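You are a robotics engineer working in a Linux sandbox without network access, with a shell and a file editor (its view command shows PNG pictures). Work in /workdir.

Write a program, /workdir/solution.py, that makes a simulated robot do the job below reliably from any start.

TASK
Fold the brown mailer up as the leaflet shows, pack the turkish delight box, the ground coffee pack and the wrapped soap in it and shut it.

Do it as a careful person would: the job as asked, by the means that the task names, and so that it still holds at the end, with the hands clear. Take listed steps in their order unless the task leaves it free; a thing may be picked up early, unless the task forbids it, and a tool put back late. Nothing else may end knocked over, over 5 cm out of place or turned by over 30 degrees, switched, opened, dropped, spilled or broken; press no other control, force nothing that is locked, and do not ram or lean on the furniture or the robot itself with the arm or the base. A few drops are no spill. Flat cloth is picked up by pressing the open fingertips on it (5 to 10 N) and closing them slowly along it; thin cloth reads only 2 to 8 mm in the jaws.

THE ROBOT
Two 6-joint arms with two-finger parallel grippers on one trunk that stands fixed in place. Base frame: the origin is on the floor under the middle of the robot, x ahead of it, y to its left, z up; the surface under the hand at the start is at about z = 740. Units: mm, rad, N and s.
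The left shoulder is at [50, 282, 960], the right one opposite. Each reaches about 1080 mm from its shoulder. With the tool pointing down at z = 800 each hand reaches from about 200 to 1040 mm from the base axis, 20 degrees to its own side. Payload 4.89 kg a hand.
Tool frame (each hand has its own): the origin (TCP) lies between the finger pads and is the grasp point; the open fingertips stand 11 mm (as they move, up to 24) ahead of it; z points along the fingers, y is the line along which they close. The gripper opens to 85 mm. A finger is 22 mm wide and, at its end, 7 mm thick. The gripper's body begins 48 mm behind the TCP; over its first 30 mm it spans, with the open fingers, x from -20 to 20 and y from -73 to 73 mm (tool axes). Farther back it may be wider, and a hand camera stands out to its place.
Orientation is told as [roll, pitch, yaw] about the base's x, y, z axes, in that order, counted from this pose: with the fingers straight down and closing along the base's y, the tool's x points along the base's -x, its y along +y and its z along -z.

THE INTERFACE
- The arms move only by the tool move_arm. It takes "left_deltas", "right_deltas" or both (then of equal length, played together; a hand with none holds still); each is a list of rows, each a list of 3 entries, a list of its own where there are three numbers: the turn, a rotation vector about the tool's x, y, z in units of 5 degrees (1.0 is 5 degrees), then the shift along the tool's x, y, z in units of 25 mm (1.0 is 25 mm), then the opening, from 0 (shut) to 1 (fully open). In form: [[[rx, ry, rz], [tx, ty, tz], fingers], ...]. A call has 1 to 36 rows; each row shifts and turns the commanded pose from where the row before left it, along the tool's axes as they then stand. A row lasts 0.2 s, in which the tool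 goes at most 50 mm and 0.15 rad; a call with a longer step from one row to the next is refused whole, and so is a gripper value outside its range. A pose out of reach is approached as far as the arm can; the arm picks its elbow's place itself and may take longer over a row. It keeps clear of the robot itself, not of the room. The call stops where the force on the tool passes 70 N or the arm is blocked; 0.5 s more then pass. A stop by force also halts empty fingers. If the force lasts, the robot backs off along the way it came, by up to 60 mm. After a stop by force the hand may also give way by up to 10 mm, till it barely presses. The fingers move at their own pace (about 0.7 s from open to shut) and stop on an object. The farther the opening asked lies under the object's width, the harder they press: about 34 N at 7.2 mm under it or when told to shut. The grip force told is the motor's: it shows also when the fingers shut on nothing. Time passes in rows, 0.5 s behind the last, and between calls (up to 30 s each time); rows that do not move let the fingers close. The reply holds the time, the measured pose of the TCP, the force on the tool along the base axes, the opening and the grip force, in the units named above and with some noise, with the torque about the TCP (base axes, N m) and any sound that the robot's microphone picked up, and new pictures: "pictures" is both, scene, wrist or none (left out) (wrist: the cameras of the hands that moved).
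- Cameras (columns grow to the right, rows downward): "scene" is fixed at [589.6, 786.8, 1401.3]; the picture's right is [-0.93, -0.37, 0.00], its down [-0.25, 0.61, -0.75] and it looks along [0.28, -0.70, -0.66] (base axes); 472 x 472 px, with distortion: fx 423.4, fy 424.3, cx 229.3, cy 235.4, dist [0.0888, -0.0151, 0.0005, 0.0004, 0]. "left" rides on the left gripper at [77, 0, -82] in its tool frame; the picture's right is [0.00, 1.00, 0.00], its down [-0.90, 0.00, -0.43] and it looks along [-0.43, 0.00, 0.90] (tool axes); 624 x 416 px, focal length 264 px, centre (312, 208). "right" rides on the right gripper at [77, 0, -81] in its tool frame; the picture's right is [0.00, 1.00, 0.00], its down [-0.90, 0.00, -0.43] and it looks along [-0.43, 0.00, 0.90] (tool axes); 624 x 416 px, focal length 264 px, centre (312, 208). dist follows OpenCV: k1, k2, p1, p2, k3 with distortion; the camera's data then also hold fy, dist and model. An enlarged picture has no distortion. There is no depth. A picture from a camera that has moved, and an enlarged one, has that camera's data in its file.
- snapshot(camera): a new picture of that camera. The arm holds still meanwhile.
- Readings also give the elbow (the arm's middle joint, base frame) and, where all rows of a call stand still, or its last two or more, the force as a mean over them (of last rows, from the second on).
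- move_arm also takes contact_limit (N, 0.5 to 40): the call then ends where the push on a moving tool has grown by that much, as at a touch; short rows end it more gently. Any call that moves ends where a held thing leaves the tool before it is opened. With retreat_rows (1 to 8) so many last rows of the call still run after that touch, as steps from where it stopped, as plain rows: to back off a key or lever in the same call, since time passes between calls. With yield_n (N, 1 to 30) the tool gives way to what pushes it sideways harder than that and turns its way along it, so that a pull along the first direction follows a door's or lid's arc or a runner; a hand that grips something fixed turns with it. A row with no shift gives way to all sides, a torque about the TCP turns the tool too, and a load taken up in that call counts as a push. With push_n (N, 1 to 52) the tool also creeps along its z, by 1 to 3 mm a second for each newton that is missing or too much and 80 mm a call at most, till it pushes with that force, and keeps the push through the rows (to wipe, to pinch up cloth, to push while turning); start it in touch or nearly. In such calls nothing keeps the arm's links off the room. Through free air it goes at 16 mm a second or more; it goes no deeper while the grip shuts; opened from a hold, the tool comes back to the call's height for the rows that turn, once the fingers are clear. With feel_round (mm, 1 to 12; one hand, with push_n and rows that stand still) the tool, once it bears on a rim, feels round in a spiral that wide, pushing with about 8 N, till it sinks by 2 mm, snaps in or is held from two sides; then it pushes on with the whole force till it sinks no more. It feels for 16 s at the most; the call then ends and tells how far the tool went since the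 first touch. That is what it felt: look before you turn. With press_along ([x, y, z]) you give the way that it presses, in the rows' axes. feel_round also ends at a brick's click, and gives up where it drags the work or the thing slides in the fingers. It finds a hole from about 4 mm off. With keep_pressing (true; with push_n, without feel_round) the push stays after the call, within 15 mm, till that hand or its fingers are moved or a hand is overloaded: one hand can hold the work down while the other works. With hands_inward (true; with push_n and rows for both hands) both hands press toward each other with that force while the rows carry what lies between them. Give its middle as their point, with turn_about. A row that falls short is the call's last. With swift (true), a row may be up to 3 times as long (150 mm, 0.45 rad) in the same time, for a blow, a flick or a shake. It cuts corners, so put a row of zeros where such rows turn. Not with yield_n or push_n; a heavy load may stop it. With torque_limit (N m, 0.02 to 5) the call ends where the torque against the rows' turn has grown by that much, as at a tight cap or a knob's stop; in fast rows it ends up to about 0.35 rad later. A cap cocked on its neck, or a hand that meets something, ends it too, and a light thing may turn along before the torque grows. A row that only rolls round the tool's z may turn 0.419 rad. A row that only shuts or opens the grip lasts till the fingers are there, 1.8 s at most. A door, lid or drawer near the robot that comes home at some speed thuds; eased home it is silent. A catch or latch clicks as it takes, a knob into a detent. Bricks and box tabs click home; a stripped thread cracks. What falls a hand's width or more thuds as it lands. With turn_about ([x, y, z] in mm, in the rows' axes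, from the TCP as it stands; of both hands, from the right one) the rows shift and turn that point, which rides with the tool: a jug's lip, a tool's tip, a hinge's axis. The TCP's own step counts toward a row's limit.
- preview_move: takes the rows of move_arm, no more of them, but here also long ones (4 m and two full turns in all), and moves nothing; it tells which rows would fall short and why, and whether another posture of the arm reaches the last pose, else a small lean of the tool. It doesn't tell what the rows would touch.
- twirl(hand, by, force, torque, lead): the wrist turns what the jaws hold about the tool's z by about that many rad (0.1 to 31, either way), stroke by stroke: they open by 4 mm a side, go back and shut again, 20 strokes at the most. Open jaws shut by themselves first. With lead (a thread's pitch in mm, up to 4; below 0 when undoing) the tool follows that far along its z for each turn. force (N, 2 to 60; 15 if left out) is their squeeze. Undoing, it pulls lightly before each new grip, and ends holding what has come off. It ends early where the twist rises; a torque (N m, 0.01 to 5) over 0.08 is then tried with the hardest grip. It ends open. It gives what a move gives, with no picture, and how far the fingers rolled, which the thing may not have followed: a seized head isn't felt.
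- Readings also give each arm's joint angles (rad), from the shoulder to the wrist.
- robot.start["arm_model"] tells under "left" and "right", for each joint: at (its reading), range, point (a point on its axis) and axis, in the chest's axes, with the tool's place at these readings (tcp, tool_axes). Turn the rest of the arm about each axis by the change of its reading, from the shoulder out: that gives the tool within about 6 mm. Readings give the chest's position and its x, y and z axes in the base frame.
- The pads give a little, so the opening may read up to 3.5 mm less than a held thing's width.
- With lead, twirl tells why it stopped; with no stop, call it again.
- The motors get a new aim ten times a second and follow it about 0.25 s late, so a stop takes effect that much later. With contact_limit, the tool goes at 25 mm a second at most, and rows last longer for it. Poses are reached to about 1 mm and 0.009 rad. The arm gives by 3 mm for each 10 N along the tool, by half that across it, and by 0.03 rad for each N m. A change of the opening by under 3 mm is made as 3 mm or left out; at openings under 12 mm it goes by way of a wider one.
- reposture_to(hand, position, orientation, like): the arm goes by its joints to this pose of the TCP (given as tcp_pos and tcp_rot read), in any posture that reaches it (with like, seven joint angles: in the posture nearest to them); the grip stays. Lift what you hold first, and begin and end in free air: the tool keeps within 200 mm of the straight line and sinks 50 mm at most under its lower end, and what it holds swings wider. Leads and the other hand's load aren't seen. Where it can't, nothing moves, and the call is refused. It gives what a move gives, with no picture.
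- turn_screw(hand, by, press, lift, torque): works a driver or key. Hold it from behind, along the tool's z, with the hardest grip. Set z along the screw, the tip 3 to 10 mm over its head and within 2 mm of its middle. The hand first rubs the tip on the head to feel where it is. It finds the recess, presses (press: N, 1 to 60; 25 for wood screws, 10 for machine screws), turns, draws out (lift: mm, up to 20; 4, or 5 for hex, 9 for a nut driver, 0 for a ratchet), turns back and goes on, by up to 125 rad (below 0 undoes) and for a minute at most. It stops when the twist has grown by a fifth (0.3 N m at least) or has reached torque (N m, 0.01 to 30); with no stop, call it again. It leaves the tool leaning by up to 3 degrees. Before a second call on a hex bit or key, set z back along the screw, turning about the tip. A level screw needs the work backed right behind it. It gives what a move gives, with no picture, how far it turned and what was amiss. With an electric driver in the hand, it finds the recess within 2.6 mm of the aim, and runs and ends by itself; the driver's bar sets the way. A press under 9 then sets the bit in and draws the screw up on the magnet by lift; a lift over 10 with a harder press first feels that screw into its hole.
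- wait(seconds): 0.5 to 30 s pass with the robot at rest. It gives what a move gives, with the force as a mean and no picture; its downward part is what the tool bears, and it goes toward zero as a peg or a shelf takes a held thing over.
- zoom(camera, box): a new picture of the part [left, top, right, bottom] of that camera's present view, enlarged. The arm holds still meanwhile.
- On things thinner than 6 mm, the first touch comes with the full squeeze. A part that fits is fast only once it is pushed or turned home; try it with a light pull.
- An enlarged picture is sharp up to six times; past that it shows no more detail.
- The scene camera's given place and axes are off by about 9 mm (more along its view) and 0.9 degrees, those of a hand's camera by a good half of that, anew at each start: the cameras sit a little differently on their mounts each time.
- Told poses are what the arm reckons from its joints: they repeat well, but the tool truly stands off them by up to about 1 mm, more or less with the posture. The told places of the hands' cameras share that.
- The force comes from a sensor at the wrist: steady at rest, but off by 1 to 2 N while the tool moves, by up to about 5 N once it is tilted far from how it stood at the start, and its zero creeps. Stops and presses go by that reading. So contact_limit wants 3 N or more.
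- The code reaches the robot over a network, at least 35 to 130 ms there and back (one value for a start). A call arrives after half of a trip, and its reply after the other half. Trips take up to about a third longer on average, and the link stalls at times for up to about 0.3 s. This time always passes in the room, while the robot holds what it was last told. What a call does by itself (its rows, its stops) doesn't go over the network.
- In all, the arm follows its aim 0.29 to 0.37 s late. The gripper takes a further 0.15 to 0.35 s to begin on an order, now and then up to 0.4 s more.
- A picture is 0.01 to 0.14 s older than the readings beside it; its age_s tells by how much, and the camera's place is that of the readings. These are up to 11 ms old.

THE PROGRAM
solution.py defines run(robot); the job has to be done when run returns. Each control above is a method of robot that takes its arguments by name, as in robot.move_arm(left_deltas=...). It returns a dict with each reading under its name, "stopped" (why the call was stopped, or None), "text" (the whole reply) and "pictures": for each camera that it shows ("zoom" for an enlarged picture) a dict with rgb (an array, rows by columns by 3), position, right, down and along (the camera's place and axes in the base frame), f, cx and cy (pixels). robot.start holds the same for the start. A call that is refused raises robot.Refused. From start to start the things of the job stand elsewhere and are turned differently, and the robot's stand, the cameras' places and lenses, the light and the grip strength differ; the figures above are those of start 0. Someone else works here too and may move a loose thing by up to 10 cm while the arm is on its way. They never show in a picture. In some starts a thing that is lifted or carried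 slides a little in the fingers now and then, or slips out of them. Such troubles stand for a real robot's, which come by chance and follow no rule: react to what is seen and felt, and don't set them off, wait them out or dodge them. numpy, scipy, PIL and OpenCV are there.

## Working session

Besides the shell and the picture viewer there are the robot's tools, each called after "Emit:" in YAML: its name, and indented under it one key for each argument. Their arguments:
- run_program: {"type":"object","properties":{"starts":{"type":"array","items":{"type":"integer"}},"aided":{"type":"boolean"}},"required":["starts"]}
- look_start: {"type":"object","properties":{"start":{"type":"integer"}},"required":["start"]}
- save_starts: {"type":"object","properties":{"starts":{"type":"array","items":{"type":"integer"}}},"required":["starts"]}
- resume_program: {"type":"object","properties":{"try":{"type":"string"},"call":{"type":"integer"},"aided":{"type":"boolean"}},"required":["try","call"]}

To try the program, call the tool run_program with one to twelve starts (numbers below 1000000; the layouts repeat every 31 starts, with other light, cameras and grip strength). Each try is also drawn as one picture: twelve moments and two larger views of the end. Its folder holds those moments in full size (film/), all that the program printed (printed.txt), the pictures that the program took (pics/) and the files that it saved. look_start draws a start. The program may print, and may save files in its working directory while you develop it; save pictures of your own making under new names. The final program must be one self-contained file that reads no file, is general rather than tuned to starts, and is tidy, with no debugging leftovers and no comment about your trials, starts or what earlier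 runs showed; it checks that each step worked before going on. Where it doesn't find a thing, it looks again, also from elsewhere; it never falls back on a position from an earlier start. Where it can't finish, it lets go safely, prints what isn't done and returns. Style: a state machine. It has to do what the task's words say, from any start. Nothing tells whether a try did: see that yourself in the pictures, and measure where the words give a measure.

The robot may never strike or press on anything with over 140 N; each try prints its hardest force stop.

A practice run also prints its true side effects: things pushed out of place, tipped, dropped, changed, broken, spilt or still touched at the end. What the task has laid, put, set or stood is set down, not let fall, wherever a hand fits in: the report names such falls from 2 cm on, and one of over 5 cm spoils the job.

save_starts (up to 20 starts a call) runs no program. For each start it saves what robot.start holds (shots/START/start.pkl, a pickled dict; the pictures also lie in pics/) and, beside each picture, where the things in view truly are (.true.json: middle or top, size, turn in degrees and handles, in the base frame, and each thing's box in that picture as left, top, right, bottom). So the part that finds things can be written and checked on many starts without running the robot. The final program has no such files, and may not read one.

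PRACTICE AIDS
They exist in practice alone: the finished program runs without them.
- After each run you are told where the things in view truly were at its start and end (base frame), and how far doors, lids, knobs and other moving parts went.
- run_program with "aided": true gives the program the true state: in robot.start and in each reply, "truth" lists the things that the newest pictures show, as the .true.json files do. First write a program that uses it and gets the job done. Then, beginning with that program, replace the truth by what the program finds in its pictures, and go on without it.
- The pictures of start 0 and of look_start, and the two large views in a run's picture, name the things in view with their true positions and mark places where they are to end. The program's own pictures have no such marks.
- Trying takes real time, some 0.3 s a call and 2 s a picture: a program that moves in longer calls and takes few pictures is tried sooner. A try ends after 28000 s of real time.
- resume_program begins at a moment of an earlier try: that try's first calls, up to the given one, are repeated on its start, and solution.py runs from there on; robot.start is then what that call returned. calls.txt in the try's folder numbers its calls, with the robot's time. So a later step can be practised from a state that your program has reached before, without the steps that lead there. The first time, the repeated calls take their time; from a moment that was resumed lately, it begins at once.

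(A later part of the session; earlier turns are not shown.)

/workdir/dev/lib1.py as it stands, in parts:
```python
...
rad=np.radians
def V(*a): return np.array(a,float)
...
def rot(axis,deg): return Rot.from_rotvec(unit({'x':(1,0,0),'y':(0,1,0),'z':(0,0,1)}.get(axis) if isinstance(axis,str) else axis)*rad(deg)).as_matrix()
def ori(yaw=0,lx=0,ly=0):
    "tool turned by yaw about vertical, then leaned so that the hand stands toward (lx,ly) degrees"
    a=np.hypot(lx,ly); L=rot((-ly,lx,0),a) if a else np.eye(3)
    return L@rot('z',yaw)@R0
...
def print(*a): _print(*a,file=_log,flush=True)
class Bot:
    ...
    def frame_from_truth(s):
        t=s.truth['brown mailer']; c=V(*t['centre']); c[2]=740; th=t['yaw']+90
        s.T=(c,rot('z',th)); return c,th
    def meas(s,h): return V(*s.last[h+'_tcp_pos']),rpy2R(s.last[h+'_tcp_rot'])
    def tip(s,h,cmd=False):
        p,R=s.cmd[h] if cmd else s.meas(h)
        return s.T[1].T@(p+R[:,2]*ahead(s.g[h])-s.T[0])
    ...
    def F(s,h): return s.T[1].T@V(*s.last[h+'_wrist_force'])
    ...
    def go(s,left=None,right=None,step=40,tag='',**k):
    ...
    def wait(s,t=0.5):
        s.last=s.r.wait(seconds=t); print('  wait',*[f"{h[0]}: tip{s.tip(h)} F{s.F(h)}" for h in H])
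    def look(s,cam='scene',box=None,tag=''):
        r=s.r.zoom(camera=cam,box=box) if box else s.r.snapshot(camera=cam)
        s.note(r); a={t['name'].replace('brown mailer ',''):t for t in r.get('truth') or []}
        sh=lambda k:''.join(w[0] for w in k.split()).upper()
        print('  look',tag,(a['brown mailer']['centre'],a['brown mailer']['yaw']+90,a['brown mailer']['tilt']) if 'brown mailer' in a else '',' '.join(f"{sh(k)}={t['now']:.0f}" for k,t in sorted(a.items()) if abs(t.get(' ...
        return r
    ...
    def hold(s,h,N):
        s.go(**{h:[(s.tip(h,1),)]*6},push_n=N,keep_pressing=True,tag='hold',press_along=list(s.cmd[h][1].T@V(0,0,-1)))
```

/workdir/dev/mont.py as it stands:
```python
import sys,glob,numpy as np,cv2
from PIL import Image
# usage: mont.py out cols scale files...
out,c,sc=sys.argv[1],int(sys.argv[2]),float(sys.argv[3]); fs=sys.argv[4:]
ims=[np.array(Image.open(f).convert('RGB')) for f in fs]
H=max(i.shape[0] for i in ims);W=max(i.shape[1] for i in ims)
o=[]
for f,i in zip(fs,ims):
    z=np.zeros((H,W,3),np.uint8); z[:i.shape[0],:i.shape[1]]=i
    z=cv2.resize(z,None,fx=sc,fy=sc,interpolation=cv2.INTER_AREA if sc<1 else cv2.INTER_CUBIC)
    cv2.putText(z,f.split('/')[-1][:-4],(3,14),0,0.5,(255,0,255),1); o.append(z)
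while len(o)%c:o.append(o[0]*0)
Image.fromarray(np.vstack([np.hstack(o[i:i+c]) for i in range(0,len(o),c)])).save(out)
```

Emit:
run_program:
  starts: [0]
  aided: true

```text
start 0: the program ran to its end; ended at 72 s after 41 calls; force stops 0; side effects: parcel is still touched; picture: runs/008_start0/film.png
truly, at the start (base frame, mm): brown mailer middle [773.0, 206.0, 741.0], turned -81.0 degrees; turkish delight box middle [710.0, -120.0, 755.0], turned -90.0 degrees; brown mailer inside top [777.0, 207.0, 743.0], turned -81.0 degrees; ground coffee pack middle [775.0, -215.0, 754.0], turned -90.0 degrees; wrapped soap middle [835.0, -115.0, 754.0], turned -90.0 degrees; brown mailer front wall middle [682.0, 192.0, 741.0], turned to 0.0 degrees (shut 90.0, open 0.0); brown mailer left front ear middle [664.0, 313.0, 741.0], turned to -0.0 degrees (shut 90.0, open 0.0); brown mailer left outer wall middle [753.0, 335.0, 741.0], turned to 0.0 degrees (shut 90.0, open 0.0); brown mailer left wall top middle [748.0, 369.0, 741.0], turned to 0.0 degrees (shut 90.0, open 0.0); cream goods tray middle [770.0, -165.0, 747.0], turned -90.0 degrees; brown mailer right front ear middle [701.0, 71.0, 741.0], turned to -0.0 degrees (shut 90.0, open 0.0); brown mailer left inner wall middle [742.0, 403.0, 741.0], turned to 0.0 degrees (shut 90.0, open 0.0); brown mailer back wall middle [865.0, 220.0, 741.0], turned to -0.0 degrees (shut 90.0, open 0.0); brown mailer right outer wall middle [793.0, 78.0, 741.0], turned to 0.0 degrees (shut 90.0, open 0.0); brown mailer left back ear middle [845.0, 341.0, 741.0], turned to 0.0 degrees (shut 90.0, open 0.0); brown mailer right wall top middle [799.0, 43.0, 741.0], turned to 0.0 degrees (shut 90.0,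 open 0.0)
truly, at the end (base frame, mm): brown mailer middle [775.0, 206.0, 741.0], turned -81.0 degrees; turkish delight box middle [710.0, -120.0, 755.0], turned -90.0 degrees; brown mailer inside top [779.0, 207.0, 743.0], turned -81.0 degrees; ground coffee pack middle [775.0, -215.0, 754.0], turned -90.0 degrees; wrapped soap middle [835.0, -115.0, 754.0], turned -90.0 degrees; brown mailer front wall middle [684.0, 191.0, 742.0], turned to 0.0 degrees (shut 90.0, open 0.0); brown mailer back wall middle [867.0, 221.0, 741.0], turned to 0.0 degrees (shut 90.0, open 0.0); brown mailer left outer wall middle [755.0, 335.0, 741.0], turned to 0.0 degrees (shut 90.0, open 0.0); brown mailer right front ear middle [705.0, 71.0, 742.0], turned to -0.0 degrees (shut 90.0, open 0.0); brown mailer left back ear middle [846.0, 342.0, 742.0], turned to 0.0 degrees (shut 90.0, open 0.0); brown mailer left wall top middle [749.0, 369.0, 742.0], turned to -0.0 degrees (shut 90.0, open 0.0); brown mailer left front ear middle [665.0, 312.0, 742.0], turned to 0.0 degrees (shut 90.0, open 0.0); brown mailer left inner wall middle [743.0, 403.0, 742.0], turned to -0.0 degrees (shut 90.0, open 0.0); brown mailer right outer wall middle [796.0, 78.0, 741.0], turned to 0.0 degrees (shut 90.0, open 0.0); brown mailer lid middle [958.0, 236.0, 742.0], turned to -0.0 degrees (shut 90.0, open 0.0); brown mailer left lid wing middle [941.0, 345.0, 741.0], turned to 0.0 degrees (shut 90.0, open 0.0)
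truly, parts that move: brown mailer front wall turns from 90 (shut) to 0 (open) degrees: 0 at the start, 0 to 8.3 on the way, 0 at the end; brown mailer left front ear turns from 90 (shut) to 0 (open) degrees: -0 at the start, -0 to -0 on the way, 0 at the end; brown mailer left outer wall turns from 90 (shut) to 0 (open) degrees: 0 at the start, 0 to 0 on the way, 0 at the end; brown mailer left wall top turns from 90 (shut) to 0 (open) degrees: 0 at the start, 0 to 0 on the way, -0 at the end; brown mailer right front ear turns from 90 (shut) to 0 (open) degrees: -0 at the start, -0 to -0 on the way, -0 at the end; brown mailer left inner wall turns from 90 (shut) to 0 (open) degrees: 0 at the start, 0 to 0 on the way, -0 at the end; brown mailer back wall turns from 90 (shut) to 0 (open) degrees: -0 at the start, -0 to -0 on the way, 0 at the end; brown mailer right outer wall turns from 90 (shut) to 0 (open) degrees: 0 at the start, 0 to 0 on the way, 0 at the end
```

```bash
cd /workdir; d=$(ls -d runs/* | tail -1); cat $d/log.txt; python3 dev/mont.py m.png 3 0.8 $(ls $d/pics/*scene.png | tail -9)
```

```text
 t3 l: tip[24.9 44.9 29.7] e[-0.1 -0.1 -0.3] F[ 0.6 -0.7  0.3] w85.3 r: tip[-145.4  -54.6   60.6] e[-0.4  0.4  0.6] F[0.3 0.2 0.5] w0.0 
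 t4 l: tip[24.8 44.7  3.9] e[-0.2 -0.3 -0.1] F[1.1 0.6 0.2] w85.3 
hold t6 l: tip[24.8 44.4  2.4] e[0. 0. 0.] F[-4.7  0.2 20.3] w85.5 
 t8 r: tip[-136.7  -54.8   -0.2] e[-0.7  0.2  0.3] F[0.1 0.5 1. ] w0.0 
 t9 r: tip[-134.9  -54.6    0.4] e[-1.9  0.4  0.9] F[-4.4  0.8  2.9] w0.0 
 t10 r: tip[-134.8  -54.6    0.4] e[-2.1  0.4 -0.1] F[-3.8 -0.8  1.2] w0.0 
  look 1 ([774.0, 206.0, 741.0], 9.0, 0) 
 t12 r: tip[-134.6  -54.9    1.2] e[-2.1  0.1 -0.3] F[-3.2  1.   0.5] w0.0 
  look 2 ([774.0, 206.0, 741.0], 9.0, 0) 
 t13 r: tip[-134.6  -55.1    2.1] e[-2.4 -0.1 -0.4] F[-3.3 -0.3  0.3] w0.0 
  look 3 ([774.0, 206.0, 741.0], 9.0, 0) FW=1
 t15 r: tip[-133.8  -54.8    4.3] e[-2.2  0.2 -0.2] F[-4.6 -0.9 -0.5] w0.0 
  look 5 ([774.0, 206.0, 741.0], 9.0, 0) FW=3
 t16 r: tip[-132.7  -54.8    7. ] e[-2.2  0.2 -0.5] F[-2.8 -0.5 -1.1] w0.0 
  look 8 ([775.0, 206.0, 741.0], 9.0, 0) FW=5
 t18 r: tip[-131.6  -54.8   11. ] e[-2.7  0.2 -0.5] F[-4.9  0.6 -1.7] w0.0 
  look 12 ([775.0, 206.0, 741.0], 9.0, 0) FW=8
 t21 r: tip[-126.5  -54.7   18.5] e[-0.6  0.3  1. ] F[0.  0.7 0.2] w0.0 
  look 18 ([775.0, 206.0, 741.0], 9.0, 0) 
 t22 r: tip[-128.5  -55.1   24.9] e[-0.7 -0.1  1.4] F[-0.7  0.4  0.6] w0.0 
  wait l: tip[26.5 44.8  2.2] F[-1.1  0.4 20.3] r: tip[-128.6  -55.2   24.7] F[-0.5  0.5  0.9]
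  look at 30 ([775.0, 206.0, 741.0], 9.0, 0) 
 t25 r: tip[-133.   -54.6   14.4] e[-0.8  0.4  0.8] F[0.5 0.4 0.7] w0.0 
  look released ([775.0, 206.0, 741.0], 9.0, 0) 
 t28 r: tip[-106.3  -54.9   43.3] e[-1.   0.1  1.3] F[-0.1  0.5  0.5] w0.0 
  wait l: tip[26.6 44.7  2.2] F[-1.1 -0.  20.6] r: tip[-106.2  -54.8   43.2] F[-0.3  0.5  0.5]
  look at 60 ([775.0, 206.0, 741.0], 9.0, 0) 
 t31 r: tip[-132.9  -55.2   14.9] e[-0.6 -0.2  1.3] F[0.2 0.5 0.8] w0.0 
  look released ([775.0, 206.0, 741.0], 9.0, 0) 
 t35 r: tip[-74.9 -55.2  43.2] e[-0.9 -0.2  1.2] F[-0.1  0.3  1. ] w0.0 
  wait l: tip[26.6 44.7  2.2] F[-0.9  0.2 20.7] r: tip[-74.7 -55.   43.5] F[-0.2  0.5  0.6]
  look at 90 ([775.0, 206.0, 741.0], 9.0, 0) 
 t40 r: tip[-133.   -54.8   14.8] e[-0.8  0.2  1.2] F[-0.1  0.4  0.4] w0.0 
  look released ([775.0, 206.0, 741.0], 9.0, 0) 
 t45 r: tip[-49.8 -54.9  47.7] e[-1.6  0.1  1.2] F[0.3 0.8 0.9] w0.0 
  wait l: tip[26.7 44.7  2.2] F[-0.6  0.5 20.6] r: tip[-49.3 -54.7  48. ] F[0.  0.9 1. ]
  look at 120 ([775.0, 206.0, 741.0], 9.0, 0) 
 t51 r: tip[-133.3  -55.    14.8] e[-1.1  0.   1.2] F[-0.  -0.3  0.6] w0.0 
  look released ([775.0, 206.0, 741.0], 9.0, 0) 
  wait l: tip[26.7 44.8  2.2] F[-0.6  0.8 20.4] r: tip[-133.3  -55.    14.8] F[-0.  -0.2  0.6]
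  look later ([775.0, 206.0, 741.0], 9.0, 0) 
```

```bash
cd /workdir; cat dev/lib1.py > solution.py; cat >> solution.py <<'E'
def run(robot):
    b=Bot(robot); b.frame_from_truth(); b.T=(b.T[0],rot('z',8.8))
    b.go(left=[((25,45,30),ori(0,0,0),85)],right=[((-145,-55,60),ori(0,0,0),0)])
    b.go(left=[((25,45,4),)]); b.hold('left',30)
    h='right'; y=-55; z=-1
    def mv(*p,**k): b.go(**{h:[(q,) for q in p]},**k)
    def peel(a,d):
        a=rad(a); r=62.8-d
        return (-61.5-11-r*np.cos(a)-2.5*np.sin(a),y,1.5+r*np.sin(a)-2.5*np.cos(a))
    mv((-140,y,10),(-140,y,z),(-140,y,z),(-136,y,z))
    mv(peel(0,2),peel(0,3),*[peel(a,min(7,3+a/5)) for a in (2,5,10,15,20,25,30,35,40,45)]); b.look(tag='peeled')
    for a in (35,25,15,5):
        mv(peel(a,5)); b.look(tag=a)
    mv((-142,y,3)); b.look(tag='free')
    def arc(a):
        a=rad(a)
        if a<rad(75): return (-61.5-11-63*np.cos(a)-1.5*np.sin(a),y,max(2,min(63*np.sin(a)-15,42)))
        return (-61.5-11-1.5/np.sin(a)-45/np.tan(a),y,46.5 if a>np.pi/2 else 42)
    for a in (60,90,120):
        mv(*[arc(q) for q in np.arange(20,a+1,10)],step=12); b.wait(); b.look(tag=f'at {a}')
        mv(*[arc(q) for q in np.arange(a,19,-10)],step=20); b.look(tag='released')
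    b.wait(8); b.look(tag='later')
E
```

```text
(no output)
```

Emit:
run_program:
  starts: [0]
  aided: true

```text
start 0: the program ran to its end; ended at 45 s after 33 calls; force stops 0; side effects: parcel is still touched; picture: runs/009_start0/film.png
truly, at the start (base frame, mm): brown mailer middle [773.0, 206.0, 741.0], turned -81.0 degrees; turkish delight box middle [710.0, -120.0, 755.0], turned -90.0 degrees; brown mailer inside top [777.0, 207.0, 743.0], turned -81.0 degrees; ground coffee pack middle [775.0, -215.0, 754.0], turned -90.0 degrees; wrapped soap middle [835.0, -115.0, 754.0], turned -90.0 degrees; brown mailer front wall middle [682.0, 192.0, 741.0], turned to 0.0 degrees (shut 90.0, open 0.0); brown mailer left front ear middle [664.0, 313.0, 741.0], turned to -0.0 degrees (shut 90.0, open 0.0); brown mailer left outer wall middle [753.0, 335.0, 741.0], turned to 0.0 degrees (shut 90.0, open 0.0); brown mailer left wall top middle [748.0, 369.0, 741.0], turned to 0.0 degrees (shut 90.0, open 0.0); cream goods tray middle [770.0, -165.0, 747.0], turned -90.0 degrees; brown mailer right front ear middle [701.0, 71.0, 741.0], turned to -0.0 degrees (shut 90.0, open 0.0); brown mailer left inner wall middle [742.0, 403.0, 741.0], turned to 0.0 degrees (shut 90.0, open 0.0); brown mailer back wall middle [865.0, 220.0, 741.0], turned to -0.0 degrees (shut 90.0, open 0.0); brown mailer right outer wall middle [793.0, 78.0, 741.0], turned to 0.0 degrees (shut 90.0, open 0.0); brown mailer left back ear middle [845.0, 341.0, 741.0], turned to 0.0 degrees (shut 90.0, open 0.0); brown mailer right wall top middle [799.0, 43.0, 741.0], turned to 0.0 degrees (shut 90.0, open 0.0)
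truly, at the end (base frame, mm): brown mailer middle [776.0, 206.0, 741.0], turned -80.0 degrees; turkish delight box middle [710.0, -120.0, 755.0], turned -90.0 degrees; brown mailer inside top [780.0, 207.0, 743.0], turned -80.0 degrees; ground coffee pack middle [775.0, -215.0, 754.0], turned -90.0 degrees; wrapped soap middle [835.0, -115.0, 754.0], turned -90.0 degrees; brown mailer front wall middle [685.0, 190.0, 742.0], turned to 0.1 degrees (shut 90.0, open 0.0); brown mailer back wall middle [868.0, 222.0, 741.0], turned to 0.0 degrees (shut 90.0, open 0.0); brown mailer right front ear middle [706.0, 70.0, 742.0], turned to -0.0 degrees (shut 90.0, open 0.0); brown mailer left outer wall middle [754.0, 334.0, 742.0], turned to 0.0 degrees (shut 90.0, open 0.0); brown mailer left back ear middle [846.0, 342.0, 742.0], turned to 0.0 degrees (shut 90.0, open 0.0); brown mailer left wall top middle [749.0, 369.0, 742.0], turned to -0.0 degrees (shut 90.0, open 0.0); brown mailer left front ear middle [665.0, 311.0, 742.0], turned to 0.0 degrees (shut 90.0, open 0.0); brown mailer left inner wall middle [743.0, 402.0, 742.0], turned to -0.0 degrees (shut 90.0, open 0.0); brown mailer right outer wall middle [798.0, 78.0, 741.0], turned to 0.0 degrees (shut 90.0, open 0.0); brown mailer lid middle [958.0, 237.0, 742.0], turned to -0.0 degrees (shut 90.0, open 0.0); brown mailer left lid wing middle [941.0, 346.0, 741.0], turned to 0.0 degrees (shut 90.0, open 0.0)
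truly, parts that move: brown mailer front wall turns from 90 (shut) to 0 (open) degrees: 0 at the start, 0 to 0.1 on the way, 0.1 at the end; brown mailer left front ear turns from 90 (shut) to 0 (open) degrees: -0 at the start, -0 to -0 on the way, 0 at the end; brown mailer left outer wall turns from 90 (shut) to 0 (open) degrees: 0 at the start, 0 to 0 on the way, 0 at the end; brown mailer left wall top turns from 90 (shut) to 0 (open) degrees: 0 at the start, 0 to 0 on the way, -0 at the end; brown mailer right front ear turns from 90 (shut) to 0 (open) degrees: -0 at the start, -0 to -0 on the way, -0 at the end; brown mailer left inner wall turns from 90 (shut) to 0 (open) degrees: 0 at the start, 0 to 0 on the way, -0 at the end; brown mailer back wall turns from 90 (shut) to 0 (open) degrees: -0 at the start, -0 to -0 on the way, 0 at the end; brown mailer right outer wall turns from 90 (shut) to 0 (open) degrees: 0 at the start, 0 to 0 on the way, 0 at the end
```

```bash
cd /workdir; d=$(ls -d runs/* | tail -1); cat $d/log.txt
```

```text
 t3 l: tip[24.9 45.1 29.9] e[-0.1  0.1 -0.1] F[ 0.1 -0.9  0.4] w85.3 r: tip[-145.1  -54.5   60.6] e[-0.1  0.5  0.6] F[0.2 0.1 0.5] w0.0 
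 t4 l: tip[24.7 44.9  4.1] e[-0.3 -0.1  0.1] F[1.  0.3 0.2] w85.3 
hold t6 l: tip[24.8 44.8  2.2] e[0. 0. 0.] F[-9.5  3.  31.3] w85.5 
 t9 r: tip[-136.   -54.9   -0.6] e[0.  0.1 0.4] F[0.3 0.5 1.2] w0.0 
 t12 r: tip[-113.5  -54.8   38.9] e[ 0.2  0.2 -0.3] F[-0.2  0.6  0.4] w0.0 
  look peeled ([776.0, 206.0, 741.0], 10.0, 0) 
 t13 r: tip[-121.3  -55.2   32.9] e[-0.  -0.2  0.3] F[-0.8  0.1  0.6] w0.0 
  look 35 ([776.0, 206.0, 741.0], 10.0, 0) 
 t14 r: tip[-126.   -55.1   24.4] e[-0.  -0.1  0.7] F[0.6 0.4 0.9] w0.0 
  look 25 ([776.0, 206.0, 741.0], 10.0, 0) 
 t15 r: tip[-129.   -54.6   14.5] e[-0.   0.4  0.4] F[0.4 0.8 1. ] w0.0 
  look 15 ([776.0, 206.0, 741.0], 10.0, 0) 
 t16 r: tip[-130.6  -55.1    4.6] e[-0.3 -0.1  0.5] F[-0.6  0.8  0.7] w0.0 
  look 5 ([776.0, 206.0, 741.0], 10.0, 0) 
 t17 r: tip[-142.2  -54.7    3.4] e[-0.2  0.3  0.4] F[-0.3  0.7  0.2] w0.0 
  look free ([776.0, 206.0, 741.0], 10.0, 0) 
 t19 r: tip[-105.2  -54.7   39.8] e[0.1 0.3 0.2] F[0.2 0.5 0.5] w0.0 
  wait l: tip[27.  44.9  2.1] F[-2.   1.  30.3] r: tip[-105.1  -54.8   39.8] F[-0.1  0.3  0.7]
  look at 60 ([776.0, 206.0, 741.0], 10.0, 0) 
 t22 r: tip[-132.5  -54.7    7.1] e[-0.3  0.3  0.5] F[0.6 0.4 0.2] w0.0 
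  look released ([776.0, 206.0, 741.0], 10.0, 0) 
 t25 r: tip[-74.6 -54.9  41.6] e[-0.6  0.1 -0.4] F[0.7 0.3 0.7] w0.0 
  wait l: tip[27.  44.9  2.1] F[-1.5  0.8 29.9] r: tip[-74.5 -55.1  42.2] F[0.7 0.2 0.7]
  look at 90 ([776.0, 206.0, 741.0], 10.0, 0) 
 t29 r: tip[-132.   -54.3    6.4] e[ 0.2  0.7 -0.2] F[0.4 0.  0.7] w0.0 
  look released ([776.0, 206.0, 741.0], 10.0, 0) 
 t32 r: tip[-48.7 -54.5  46.8] e[-0.5  0.5  0.3] F[0.5 0.3 0.5] w0.0 
  wait l: tip[27.  45.1  2.1] F[-1.2  0.2 28.8] r: tip[-48.6 -54.5  46.8] F[0.3 0.3 0.5]
  look at 120 ([776.0, 206.0, 741.0], 10.0, 0) 
 t36 r: tip[-132.3  -54.9    7. ] e[-0.1  0.1  0.4] F[0.6 0.4 0.3] w0.0 
  look released ([776.0, 206.0, 741.0], 10.0, 0) 
  wait l: tip[27.1 45.1  2.1] F[-1.3  0.4 28.6] r: tip[-132.1  -55.1    6.8] F[0.5 0.3 0.7]
  look later ([776.0, 206.0, 741.0], 10.0, 0) 
```

```bash
cd /workdir; cat >> dev/lib1.py <<'E'
    def hold2(s,h,N,want=(0,0)):
        s.hold(h,N); pa=list(s.cmd[h][1].T@V(0,0,-1))
        for i in range(2):
            d=(s.F(h)[:2]-want)*0.3
            if np.linalg.norm(d)<0.6: break
            s.go(**{h:[(s.tip(h,1)+(*d,0),None,None,2)]+[(s.tip(h,1)+(*d,0),)]*2},push_n=N,keep_pressing=True,press_along=pa,tag='trim')
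E
cat dev/lib1.py > solution.py; cat >> solution.py <<'E'
def run(robot):
    b=Bot(robot); b.frame_from_truth(); b.T=(b.T[0],rot('z',8.8))
    b.go(left=[((0,0,30),ori(0,0,0),85),((0,0,4),)],right=[((-200,-200,160),ori(0,0,0),0)])
    b.go(left=[((0,0,4),)]*4,push_n=8)
    b.T=(V(645,215,740),np.eye(3))
    b.go(left=[((0,0,b.tip('left',1)[2]),ori(0))],push_n=8,step=12); b.look(); 
    b.go(left=[((0,0,20),),((30,30,20),),((30,30,4),)]); b.look(); print(b.frame_from_truth()); b.hold2('left',25)
    h='right'; y=-55
    def mv(*p,**k): b.go(**{h:[(q,) for q in p]},**k)
    R=ori(0,-35,-10)
    b.go(right=[((-160,y,60),R),((-160,y,-15),),((-125,y,-22),)])
    def arc(a):
        a=rad(a); r=50; o=12
        return (-61.5-r*np.cos(a)-o*np.sin(a),y,1.5+r*np.sin(a)-o*np.cos(a))
    b.wait()
    for a in (10,20,30,45,60,75,90):
        mv(*[arc(q) for q in (a-5,a,a,a,a)],step=12); b.look(tag=f'at {a}')
        if a in(30,60,90):
            mv(*[arc(q) for q in np.arange(a,-1,-10)],step=20); b.look(tag='released')
            mv(*[arc(q) for q in np.arange(0,a+1,10)],step=20)
    for a in (105,120):
        mv(*[arc(q) for q in (a-5,a,a,a,a)],step=12); b.look(tag=f'at {a}')
    mv(*[arc(q) for q in np.arange(a,-1,-10)],step=20); b.look(tag='released')
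    b.wait(8); b.look(tag='later')
E
```

```text
(no output)
```

Emit:
run_program:
  starts: [0]
  aided: true

```text
start 0: the program ran to its end; ended at 60 s after 41 calls; force stops 0; side effects: work table is still touched; parcel is still touched; picture: runs/010_start0/film.png
truly, at the start (base frame, mm): brown mailer middle [773.0, 206.0, 741.0], turned -81.0 degrees; turkish delight box middle [710.0, -120.0, 755.0], turned -90.0 degrees; brown mailer inside top [777.0, 207.0, 743.0], turned -81.0 degrees; ground coffee pack middle [775.0, -215.0, 754.0], turned -90.0 degrees; wrapped soap middle [835.0, -115.0, 754.0], turned -90.0 degrees; brown mailer front wall middle [682.0, 192.0, 741.0], turned to 0.0 degrees (shut 90.0, open 0.0); brown mailer left front ear middle [664.0, 313.0, 741.0], turned to -0.0 degrees (shut 90.0, open 0.0); brown mailer left outer wall middle [753.0, 335.0, 741.0], turned to 0.0 degrees (shut 90.0, open 0.0); brown mailer left wall top middle [748.0, 369.0, 741.0], turned to 0.0 degrees (shut 90.0, open 0.0); cream goods tray middle [770.0, -165.0, 747.0], turned -90.0 degrees; brown mailer right front ear middle [701.0, 71.0, 741.0], turned to -0.0 degrees (shut 90.0, open 0.0); brown mailer left inner wall middle [742.0, 403.0, 741.0], turned to 0.0 degrees (shut 90.0, open 0.0); brown mailer back wall middle [865.0, 220.0, 741.0], turned to -0.0 degrees (shut 90.0, open 0.0); brown mailer right outer wall middle [793.0, 78.0, 741.0], turned to 0.0 degrees (shut 90.0, open 0.0); brown mailer left back ear middle [845.0, 341.0, 741.0], turned to 0.0 degrees (shut 90.0, open 0.0); brown mailer right wall top middle [799.0, 43.0, 741.0], turned to 0.0 degrees (shut 90.0, open 0.0)
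truly, at the end (base frame, mm): brown mailer middle [690.0, 207.0, 741.0], turned -85.0 degrees; turkish delight box middle [710.0, -120.0, 755.0], turned -90.0 degrees; brown mailer inside top [694.0, 207.0, 743.0], turned -85.0 degrees; ground coffee pack middle [775.0, -215.0, 754.0], turned -90.0 degrees; wrapped soap middle [835.0, -115.0, 754.0], turned -90.0 degrees; brown mailer front wall middle [612.0, 200.0, 768.0], turned to 57.5 degrees (shut 90.0, open 0.0); brown mailer right front ear middle [623.0, 78.0, 767.0], turned to 0.0 degrees (shut 90.0, open 0.0); brown mailer left outer wall middle [678.0, 336.0, 742.0], turned to 0.1 degrees (shut 90.0, open 0.0); brown mailer left front ear middle [601.0, 322.0, 767.0], turned to 0.0 degrees (shut 90.0, open 0.0); brown mailer back wall middle [782.0, 215.0, 742.0], turned to 0.0 degrees (shut 90.0, open 0.0); brown mailer left wall top middle [675.0, 371.0, 742.0], turned to -0.0 degrees (shut 90.0, open 0.0); brown mailer left back ear middle [770.0, 337.0, 742.0], turned to 0.3 degrees (shut 90.0, open 0.0); brown mailer right outer wall middle [701.0, 77.0, 742.0], turned to 0.1 degrees (shut 90.0, open 0.0); brown mailer left inner wall middle [672.0, 405.0, 742.0], turned to -0.0 degrees (shut 90.0, open 0.0); brown mailer right wall top middle [705.0, 43.0, 742.0], turned to 0.0 degrees (shut 90.0, open 0.0); brown mailer right back ear middle [792.0, 93.0, 742.0], turned to 0.0 degrees (shut 90.0, open 0.0)
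truly, parts that move: brown mailer front wall turns from 90 (shut) to 0 (open) degrees: 0 at the start, 0 to 109.6 on the way, 57.5 at the end; brown mailer left front ear turns from 90 (shut) to 0 (open) degrees: -0 at the start, -0 to -0 on the way, 0 at the end; brown mailer left outer wall turns from 90 (shut) to 0 (open) degrees: 0 at the start, 0 to 0.2 on the way, 0.1 at the end; brown mailer left wall top turns from 90 (shut) to 0 (open) degrees: 0 at the start, 0 to 0 on the way, -0 at the end; brown mailer right front ear turns from 90 (shut) to 0 (open) degrees: -0 at the start, -0 to -0 on the way, 0 at the end; brown mailer left inner wall turns from 90 (shut) to 0 (open) degrees: 0 at the start, 0 to 0 on the way, -0 at the end; brown mailer back wall turns from 90 (shut) to 0 (open) degrees: -0 at the start, -0 to -0 on the way, 0 at the end; brown mailer right outer wall turns from 90 (shut) to 0 (open) degrees: 0 at the start, 0 to 0.1 on the way, 0.1 at the end
```

```bash
cd /workdir; d=$(ls -d runs/* | tail -1); cat $d/log.txt
```

```text
 t2 l: tip[-0.2  0.3  4.2] e[-0.2  0.3  0.2] F[ 0.2 -1.1  0.3] w85.3 r: tip[-200.2 -199.7  160.4] e[-0.2  0.3  0.4] F[-0.3 -0.1  0.4] w0.0 
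 t4 l: tip[-0.2 -0.   2.5] e[0. 0. 0.] F[-2.2  0.3  9.5] w85.5 
 t7 l: tip[ 1.6 -0.3  2.4] e[0. 0. 0.] F[ 3.3 -0.2  6.6] w85.5 
  look  ([688.0, 206.0, 741.0], 4.0, 0) 
 t8 l: tip[27.9 30.   2.7] e[-2.1 -0.  -1.3] F[-0.1 -0.3  4.9] w85.3 
  look  ([688.0, 206.0, 741.0], 4.0, 0) 
(array([688., 206., 740.]), 4.0)
hold t11 l: tip[-12.3  39.9   2.3] e[0. 0. 0.] F[-6.6  0.9 24. ] w85.5 
trim t12 l: tip[-12.3  40.    2.3] e[0. 0. 0.] F[-0.6 -0.1 25.1] w85.5 
 t15 r: tip[-125.8  -55.3  -21.6] e[-0.8 -0.3  0.4] F[0.4 1.8 0.7] w0.0 
  wait l: tip[-12.3  40.    2.3] F[-0.5  0.1 24.6] r: tip[-125.4  -55.   -21.3] F[0.3 1.9 0.6]
 t18 r: tip[-121.4  -54.7   -8.9] e[-8.6  0.3 -7.2] F[-17.2   0.7 -11.6] w0.0 
  look at 10 ([688.0, 206.0, 741.0], 5.0, 0) FW=12
 t20 r: tip[-115.   -54.8    6.3] e[-2.4  0.2 -1.1] F[-3.8  0.8 -1.7] w0.0 
  look at 20 ([690.0, 207.0, 741.0], 5.0, 0) FW=26
 t22 r: tip[-111.8  -54.9   15.8] e[-1.   0.1 -0.3] F[-2.7  0.4  1.1] w0.0 
  look at 30 ([690.0, 207.0, 741.0], 5.0, 0) FW=34
 t24 r: tip[-113.4  -54.4   -1.4] e[-1.9  0.6  9.1] F[-9.1 -0.6 16.2] w0.0 
  look released ([690.0, 207.0, 741.0], 5.0, 0) FW=22
 t26 r: tip[-111.8  -54.7   15.6] e[-1.   0.3 -0.5] F[-1.1  1.  -2.5] w0.0 
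 t27 r: tip[-106.3  -54.6   28.2] e[-0.9  0.4 -0.2] F[-1.2  1.6 -3.3] w0.0 
  look at 45 ([690.0, 207.0, 741.0], 5.0, 0) FW=45
 t29 r: tip[-97.6 -55.   38.5] e[-0.7 -0.  -0.3] F[-1.7  1.1 -3.2] w0.0 
  look at 60 ([690.0, 207.0, 741.0], 5.0, 0) FW=58
 t32 r: tip[-112.7  -54.7   -0.8] e[-1.2  0.3  9.7] F[-4.6 -1.7 18. ] w0.0 
  look released ([690.0, 207.0, 741.0], 5.0, 0) FW=28
 t34 r: tip[-97.9 -54.8  38. ] e[-1.   0.2 -0.8] F[-1.6  2.2 -3.3] w0.0 
 t36 r: tip[-87.4 -54.3  47.1] e[-1.4  0.7  0.4] F[-2.5  2.   0.8] w0.0 
  look at 75 ([690.0, 207.0, 741.0], 5.0, 0) FW=71
 t38 r: tip[-74.7 -54.3  52.3] e[-1.2  0.7  0.8] F[-2.9  2.2 -1.3] w0.0 
  look at 90 ([690.0, 207.0, 741.0], 5.0, 0) FW=84
 t41 r: tip[-112.8  -54.2   -0.9] e[-1.3  0.8  9.6] F[-5.1  0.9 18.1] w0.0 
  look released ([690.0, 207.0, 741.0], 5.0, 0) FW=43
 t44 r: tip[-74.7 -54.7  52.1] e[-1.2  0.3  0.6] F[-2.6  1.6 -1.2] w0.0 
 t45 r: tip[-61.3 -54.6  54.3] e[-1.1  0.4  1.4] F[-3.   2.5  0.6] w0.0 
  look at 105 ([690.0, 207.0, 741.0], 5.0, 0) FW=98
 t47 r: tip[-48.8 -54.3  52. ] e[-1.9  0.7  1.2] F[-2.2  1.4  1.2] w0.0 
  look at 120 ([690.0, 207.0, 741.0], 5.0, 0) FW=110
 t51 r: tip[-113.2  -54.6   -1.1] e[-1.7  0.4  9.4] F[-4.3  0.4 18.1] w0.0 
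  look released ([690.0, 207.0, 741.0], 5.0, 0) FW=58
  wait l: tip[-11.4  40.3   1.9] F[ 1.6  0.6 24.6] r: tip[-113.3  -54.5   -1.2] F[-4.2  1.  18.5]
  look later ([690.0, 207.0, 741.0], 5.0, 0) FW=58
```

```bash
cd /workdir
cat dev/lib1.py > solution.py; cat >> solution.py <<'E'
def run(robot):
    b=Bot(robot); b.frame_from_truth(); b.T=(b.T[0],rot('z',8.8))
    b.go(left=[((45,50,30),ori(0,5,0),85),((45,50,4),)],right=[((-145,-70,60),ori(0,0,0),0)])
    b.hold2('left',30,(3,0))
    h='right'; y=-70; z=-0.7
    def mv(*p,**k): b.go(**{h:[(q,) for q in p]},**k)
    mv((-140,y,10),(-140,y,z),(-140,y,z),(-136,y,z))
    pa=list(b.cmd[h][1].T@V(1,0,0))
    mv(*[(-136,y,z)]*3,push_n=8,press_along=pa); p=b.tip(h)
    mv(*[p+(62*(1-np.cos(rad(a))),0,62*np.sin(rad(a))) for a in (0,2,5,10,15,20,25,30,35,40,45,50)],push_n=8,press_along=pa); b.look(tag='peeled')
    p=b.tip(h); mv(p+(-20,0,-10),(-145,y,5),step=10); b.look(tag='free')
    def arc(a):
        a=rad(a)
        if a<rad(80): return (-61.5-11-63*np.cos(a)-1.5*np.sin(a),y,max(2,min(63*np.sin(a)-15,44)))
        return (-61.5-11-45*np.cos(a)-1.5*np.sin(a),y,1.5+45*np.sin(a)-1.5*np.cos(a))
    mv(*[arc(q) for q in np.arange(20,151,10)],step=12); b.wait(); b.look(tag='150')
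    mv(*[arc(q) for q in np.arange(150,55,-15)],step=20); b.look(tag='released')
    mv(*[arc(q) for q in np.arange(60,171,10)],step=20); b.wait(); b.look(tag='170')
    mv(arc(175),arc(178),step=3); b.wait(); b.look(tag='178')
    mv(*[arc(q) for q in np.arange(170,55,-15)],step=20); b.look(tag='released')
    mv((-110,y,85),(-35,y,85),(-35,y,45))
    def back(a):
        a=rad(a); return (-61.5+11-45*np.cos(a)+1.5*np.sin(a),y,1.5+45*np.sin(a)+1.5*np.cos(a))
    for a in (60,30,5):
        mv(*[back(q) for q in list(np.arange(90,a,-15))+[a]],step=20); b.look(tag=f'back {a}')
        mv(*[back(q) for q in np.arange(a,101,15)],(-35,y,45),step=20); b.look(tag='released')
    mv((-35,y,100))
    b.go(left=[((45,50,90),),((0,245,90),ori(90),0)])
    b.go(right=[((0,-70,90),ori(90,0,-20),85),((0,-70,7),)]); b.hold2('right',30,(0,-3))
    h='left'
    mv((0,247,10),(0,247,z),(0,247,z),(0,242,z)); pa=list(b.cmd[h][1].T@V(0,-1,0))
    mv(*[(0,242,z)]*3,push_n=6,press_along=pa); p=b.tip(h); b.look()
    mv(*[p+(0,-64*(1-np.cos(rad(a))),64*np.sin(rad(a))) for a in (0,2,5,10,15,20,25,30,35,40,45,50,55,60)],push_n=4,press_along=pa); b.look(tag='peeled')
    p=b.tip(h); mv(p+(0,20,-10),(0,250,5),step=10); b.look(tag='free')
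E
```

```text
(no output)
```

Emit:
run_program:
  starts: [0]
  aided: true

```text
start 0: the program ran to its end; ended at 74 s after 48 calls; force stops 0; side effects: parcel is still touched; picture: runs/011_start0/film.png
truly, at the start (base frame, mm): brown mailer middle [773.0, 206.0, 741.0], turned -81.0 degrees; turkish delight box middle [710.0, -120.0, 755.0], turned -90.0 degrees; brown mailer inside top [777.0, 207.0, 743.0], turned -81.0 degrees; ground coffee pack middle [775.0, -215.0, 754.0], turned -90.0 degrees; wrapped soap middle [835.0, -115.0, 754.0], turned -90.0 degrees; brown mailer front wall middle [682.0, 192.0, 741.0], turned to 0.0 degrees (shut 90.0, open 0.0); brown mailer left front ear middle [664.0, 313.0, 741.0], turned to -0.0 degrees (shut 90.0, open 0.0); brown mailer left outer wall middle [753.0, 335.0, 741.0], turned to 0.0 degrees (shut 90.0, open 0.0); brown mailer left wall top middle [748.0, 369.0, 741.0], turned to 0.0 degrees (shut 90.0, open 0.0); cream goods tray middle [770.0, -165.0, 747.0], turned -90.0 degrees; brown mailer right front ear middle [701.0, 71.0, 741.0], turned to -0.0 degrees (shut 90.0, open 0.0); brown mailer left inner wall middle [742.0, 403.0, 741.0], turned to 0.0 degrees (shut 90.0, open 0.0); brown mailer back wall middle [865.0, 220.0, 741.0], turned to -0.0 degrees (shut 90.0, open 0.0); brown mailer right outer wall middle [793.0, 78.0, 741.0], turned to 0.0 degrees (shut 90.0, open 0.0); brown mailer left back ear middle [845.0, 341.0, 741.0], turned to 0.0 degrees (shut 90.0, open 0.0); brown mailer right wall top middle [799.0, 43.0, 741.0], turned to 0.0 degrees (shut 90.0, open 0.0)
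truly, at the end (base frame, mm): brown mailer middle [774.0, 206.0, 741.0], turned -81.0 degrees; turkish delight box middle [710.0, -120.0, 755.0], turned -90.0 degrees; brown mailer inside top [778.0, 207.0, 743.0], turned -81.0 degrees; ground coffee pack middle [775.0, -215.0, 754.0], turned -90.0 degrees; wrapped soap middle [835.0, -115.0, 754.0], turned -90.0 degrees; brown mailer left inner wall middle [742.0, 402.0, 742.0], turned to -0.0 degrees (shut 90.0, open 0.0); brown mailer right outer wall middle [795.0, 78.0, 742.0], turned to 0.1 degrees (shut 90.0, open 0.0); brown mailer left wall top middle [747.0, 369.0, 742.0], turned to -0.0 degrees (shut 90.0, open 0.0); brown mailer right wall top middle [801.0, 43.0, 742.0], turned to -0.0 degrees (shut 90.0, open 0.0); brown mailer right front ear middle [704.0, 70.0, 742.0], turned to 0.0 degrees (shut 90.0, open 0.0); brown mailer right back ear middle [884.0, 100.0, 742.0], turned to 0.0 degrees (shut 90.0, open 0.0); brown mailer front wall middle [683.0, 191.0, 742.0], turned to 0.0 degrees (shut 90.0, open 0.0); brown mailer back wall middle [866.0, 221.0, 742.0], turned to 0.0 degrees (shut 90.0, open 0.0); brown mailer left outer wall middle [753.0, 334.0, 742.0], turned to 0.4 degrees (shut 90.0, open 0.0); brown mailer right inner wall middle [806.0, 9.0, 742.0], turned to -0.0 degrees (shut 90.0, open 0.0); brown mailer left back ear middle [845.0, 342.0, 742.0], turned to 0.1 degrees (shut 90.0, open 0.0)
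truly, parts that move: brown mailer front wall turns from 90 (shut) to 0 (open) degrees: 0 at the start, -0.1 to 0 on the way, 0 at the end; brown mailer left front ear turns from 90 (shut) to 0 (open) degrees: -0 at the start, -0 to -0 on the way, 0 at the end; brown mailer left outer wall turns from 90 (shut) to 0 (open) degrees: 0 at the start, 0 to 0.5 on the way, 0.4 at the end; brown mailer left wall top turns from 90 (shut) to 0 (open) degrees: 0 at the start, 0 to 0 on the way, -0 at the end; brown mailer right front ear turns from 90 (shut) to 0 (open) degrees: -0 at the start, -0 to -0 on the way, 0 at the end; brown mailer left inner wall turns from 90 (shut) to 0 (open) degrees: 0 at the start, 0 to 0 on the way, -0 at the end; brown mailer back wall turns from 90 (shut) to 0 (open) degrees: -0 at the start, -0 to 0.1 on the way, 0 at the end; brown mailer right outer wall turns from 90 (shut) to 0 (open) degrees: 0 at the start, 0 to 0.1 on the way, 0.1 at the end
```

```bash
cd /workdir; d=$(ls -d runs/* | tail -1); cat $d/log.txt
```

```text
 t3 l: tip[45.4 50.5  3.7] e[ 0.4  0.5 -0.3] F[ 0.2 -0.6  1.1] w85.3 r: tip[-145.8  -68.7   60.1] e[-0.8  1.3  0.1] F[-0.1  0.1  0.8] w0.0 
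hold t5 l: tip[45.5 50.1  2.7] e[0. 0. 0.] F[-10.6   2.5  29.1] w85.5 
trim t6 l: tip[45.5 50.3  2.6] e[0. 0. 0.] F[ 1.3 -0.9 29.8] w85.5 
 t8 r: tip[-136.5  -70.    -0.1] e[-0.5  0.   0.6] F[0.2 1.  0.8] w0.0 
 t10 r: tip[-133.6  -71.2   -0.3] e[0. 0. 0.] F[-9.6 -1.8  2.4] w0.0 
 t13 r: tip[-113.7  -70.5   47.3] e[0. 0. 0.] F[-0.7  0.8  0.5] w0.0 
  look peeled ([774.0, 206.0, 742.0], 9.0, 0) 
 t15 r: tip[-144.9  -69.5    4.8] e[ 0.1  0.5 -0.2] F[0.5 0.7 0.9] w0.0 
  look free ([774.0, 206.0, 742.0], 9.0, 0) 
 t20 r: tip[-34.1 -69.6  25.6] e[0.2 0.4 0.3] F[ 0.3 -0.   0.7] w0.0 
  wait l: tip[46.  50.4  2.5] F[ 2.9 -1.3 28.9] r: tip[-34.  -69.5  25.7] F[0.1 0.2 0.9]
  look 150 ([774.0, 206.0, 742.0], 9.0, 0) 
 t24 r: tip[-104.5  -69.5   39.3] e[ 0.8  0.5 -0.3] F[0.2 0.2 0.2] w0.0 
  look released ([774.0, 206.0, 742.0], 9.0, 0) 
 t27 r: tip[-27.3 -69.8  10.7] e[ 1.2  0.2 -0.1] F[0.5 1.2 1.3] w0.0 
  wait l: tip[45.9 50.4  2.5] F[ 2.2 -0.7 29.1] r: tip[-27.3 -69.7  10.8] F[0.4 1.4 1. ]
  look 170 ([774.0, 206.0, 742.0], 9.0, 0) 
 t30 r: tip[-26.7 -69.4   4.9] e[0.8 0.6 0.3] F[-0.  -0.1  1.3] w0.0 
  wait l: tip[45.9 50.4  2.5] F[ 2.6 -0.5 29.4] r: tip[-26.6 -69.4   5.1] F[-0.1 -0.2  1.2]
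  look 178 ([774.0, 206.0, 742.0], 9.0, 0) 
 t34 r: tip[-99.3 -69.2  42.2] e[1.2 0.8 0.1] F[0.2 0.4 0.3] w0.0 
  look released ([774.0, 206.0, 742.0], 9.0, 0) 
 t36 r: tip[-34.1 -69.7  44.6] e[ 0.9  0.3 -0.4] F[ 0.4 -0.4  0.3] w0.0 
 t37 r: tip[-71.1 -69.7  41.4] e[0.6 0.3 0.1] F[0.3 0.3 0.2] w0.0 
  look back 60 ([774.0, 206.0, 742.0], 9.0, 0) 
 t39 r: tip[-34.7 -69.9  45. ] e[ 0.3  0.1 -0. ] F[-0.1  0.   0.8] w0.0 
  look released ([774.0, 206.0, 742.0], 9.0, 0) 
 t41 r: tip[-87.4 -69.3  25.5] e[1.3 0.7 0.2] F[0.5 0.5 1.1] w0.0 
  look back 30 ([774.0, 206.0, 742.0], 9.0, 0) 
 t43 r: tip[-34.9 -69.6  44.6] e[ 0.1  0.4 -0.4] F[-0.3  0.1  0.9] w0.0 
  look released ([774.0, 206.0, 742.0], 9.0, 0) 
 t45 r: tip[-94.  -69.3   6.8] e[ 1.2  0.7 -0.2] F[-0.1  0.1  0.9] w0.0 
  look back 5 ([774.0, 206.0, 742.0], 9.0, 0) 
 t48 r: tip[-34.4 -69.8  44.3] e[ 0.6  0.2 -0.7] F[-0.2  0.5  1. ] w0.0 
  look released ([774.0, 206.0, 742.0], 9.0, 0) 
 t49 r: tip[-34.2 -69.4  99.8] e[ 0.8  0.6 -0.2] F[-0.3  0.6  1.2] w0.0 
 t53 l: tip[ -2.9 245.8  74.8] e[ -2.9   0.8 -15.2] F[-0.5 -0.6  0.5] w0.0 
 t58 r: tip[  1.2 -69.2   6.5] e[ 1.2  0.8 -0.5] F[0.  2.1 0.6] w85.3 
hold t60 r: tip[  1.3 -69.3   4.8] e[0. 0. 0.] F[-7.5  0.5 30.4] w85.5 
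trim t62 r: tip[  0.9 -69.3   4.8] e[0. 0. 0.] F[-2.9  0.1 29.9] w85.5 
trim t63 r: tip[  0.8 -69.2   4.8] e[0. 0. 0.] F[-0.7 -1.4 29.3] w85.5 
 t65 l: tip[ -4.9 247.5  -0.3] e[-4.9  5.5  0.4] F[-9.3 10.  35.4] w0.0 
 t67 l: tip[ -4.9 247.5  -0.3] e[0. 0. 0.] F[-8.8  8.2 35.4] w0.0 
  look  ([774.0, 206.0, 741.0], 9.0, 0) 
 t70 l: tip[ -5.4 209.2  40.3] e[0. 0. 0.] F[ 0.4  0.4 -1.2] w0.0 
  look peeled ([774.0, 206.0, 741.0], 9.0, 0) 
 t74 l: tip[  0.6 250.    4.4] e[ 0.6 -0.  -0.6] F[0.4 0.  0. ] w0.0 
  look free ([774.0, 206.0, 741.0], 9.0, 0) 
```

```bash
cd /workdir; cat >> dev/lib1.py <<'E'
    def sync(s,h): s.cmd[h]=s.meas(h)
    def release(s,h,up=25):
        s.go(**{h:[(s.tip(h,1)+(0,0,up),),(s.tip(h,1)+(0,0,up),)]},tag='release'); s.sync(h)
    def settle(s,h,p):
        for i in range(2):
            e=s.tip(h)-p
            if np.abs(e).max()<0.35: break
            s.go(**{h:[(s.tip(h,1)-e,)]*2},tag='settle')
E
cat dev/lib1.py > solution.py; cat >> solution.py <<'E'
def run(robot):
    b=Bot(robot); b.frame_from_truth(); b.T=(b.T[0],rot('z',8.8))
    b.go(left=[((45,55,30),ori(0,5,0),85),((45,55,4),)],right=[((-145,-70,60),ori(0,0,0),0)])
    b.hold2('left',30,(3,0))
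    h='right'; y=-70
    def mv(*p,**k): b.go(**{h:[(q,) for q in p]},**k)
    def prep(R,half,lean):
        z=half*abs(np.sin(rad(lean)))-0.3
        b.go(right=[((-130-half,y,15),R)]); b.sync(h); mv((-127-half,y,z),(-127-half,y,z)); b.settle(h,V(-127-half,y,z))
        return b.tip(h,1),list(b.cmd[h][1].T@V(1,0,0))
    res=[]
    b.verbose=False
    for yaw,half,lean,N in [(0,11,0,3),(0,11,0,6),(0,11,4,4),(0,11,-8,4),(-45,12.5,0,4),(-90,7,0,3),(-90,7,0,6),(-90,7,6,4),(-90,7,-8,4)]:
        p,pa=prep(ori(yaw,-lean,0),half,lean); t0=b.tip(h)
        mv(*[p]*6,*[p+(0,0,q) for q in (1,3,5,7,7)],push_n=N,press_along=pa); t=b.tip(h); F=b.F(h)
        b.look(); a=b.truth['front wall']['now']; print('VAR',yaw,lean,N,'t0',t0,'t',t,'F',F,'angle',a,'edge',round(63*np.sin(rad(a)),1))
        res.append((63*np.sin(rad(a))-t[2]+t0[2],yaw,half,lean,N))
        mv(b.tip(h,1)+(-10,0,2))
    _,yaw,half,lean,N=max(res); print('best',max(res)); b.verbose=True
    p,pa=prep(ori(yaw,-lean,0),half,lean)
    mv(*[p]*6,*[p+(62*(1-np.cos(rad(a))),0,62*np.sin(rad(a))) for a in (1,3,6,10,15,20,25,30,35,40,45)],push_n=N+1,press_along=pa); b.look(tag='peeled')
    p=b.tip(h); mv(p+(-20,0,-10),(-145,y,8),step=10); b.sync(h); b.look(tag='free')
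    if b.truth['front wall']['now']<8: return
    b.go(right=[((-145,y,4),ori(0))])
    def arc(a):
        a=rad(a)
        if a<rad(80): return (-61.5-11-63*np.cos(a)-1.5*np.sin(a),y,max(2,min(63*np.sin(a)-10,44)))
        return (-61.5-11-45*np.cos(a)-1.5*np.sin(a),y,1.5+45*np.sin(a)-1.5*np.cos(a))
    mv(*[arc(q) for q in np.arange(10,151,10)],step=12); b.wait(); b.look(tag='150')
    if b.truth['front wall']['now']<60: return
    mv(*[arc(q) for q in np.arange(150,55,-15)],step=20); b.look(tag='released')
    mv(*[arc(q) for q in np.arange(60,171,10)],step=20); b.wait(); b.look(tag='170')
    mv(arc(175),arc(178),step=3); b.wait(); b.look(tag='178')
    mv(*[arc(q) for q in np.arange(170,55,-15)],step=20); b.look(tag='released')
    mv((-110,y,85),(-35,y,85),(-35,y,45))
    def back(a):
        a=rad(a); return (-61.5+11-45*np.cos(a)+1.5*np.sin(a),y,1.5+45*np.sin(a)+1.5*np.cos(a))
    for a in (60,30,5):
        mv(*[back(q) for q in list(np.arange(90,a,-15))+[a]],step=20); b.look(tag=f'back {a}')
        mv(*[back(q) for q in np.arange(a,101,15)],(-35,y,45),step=20); b.look(tag='released')
E
```

```text
(no output)
```

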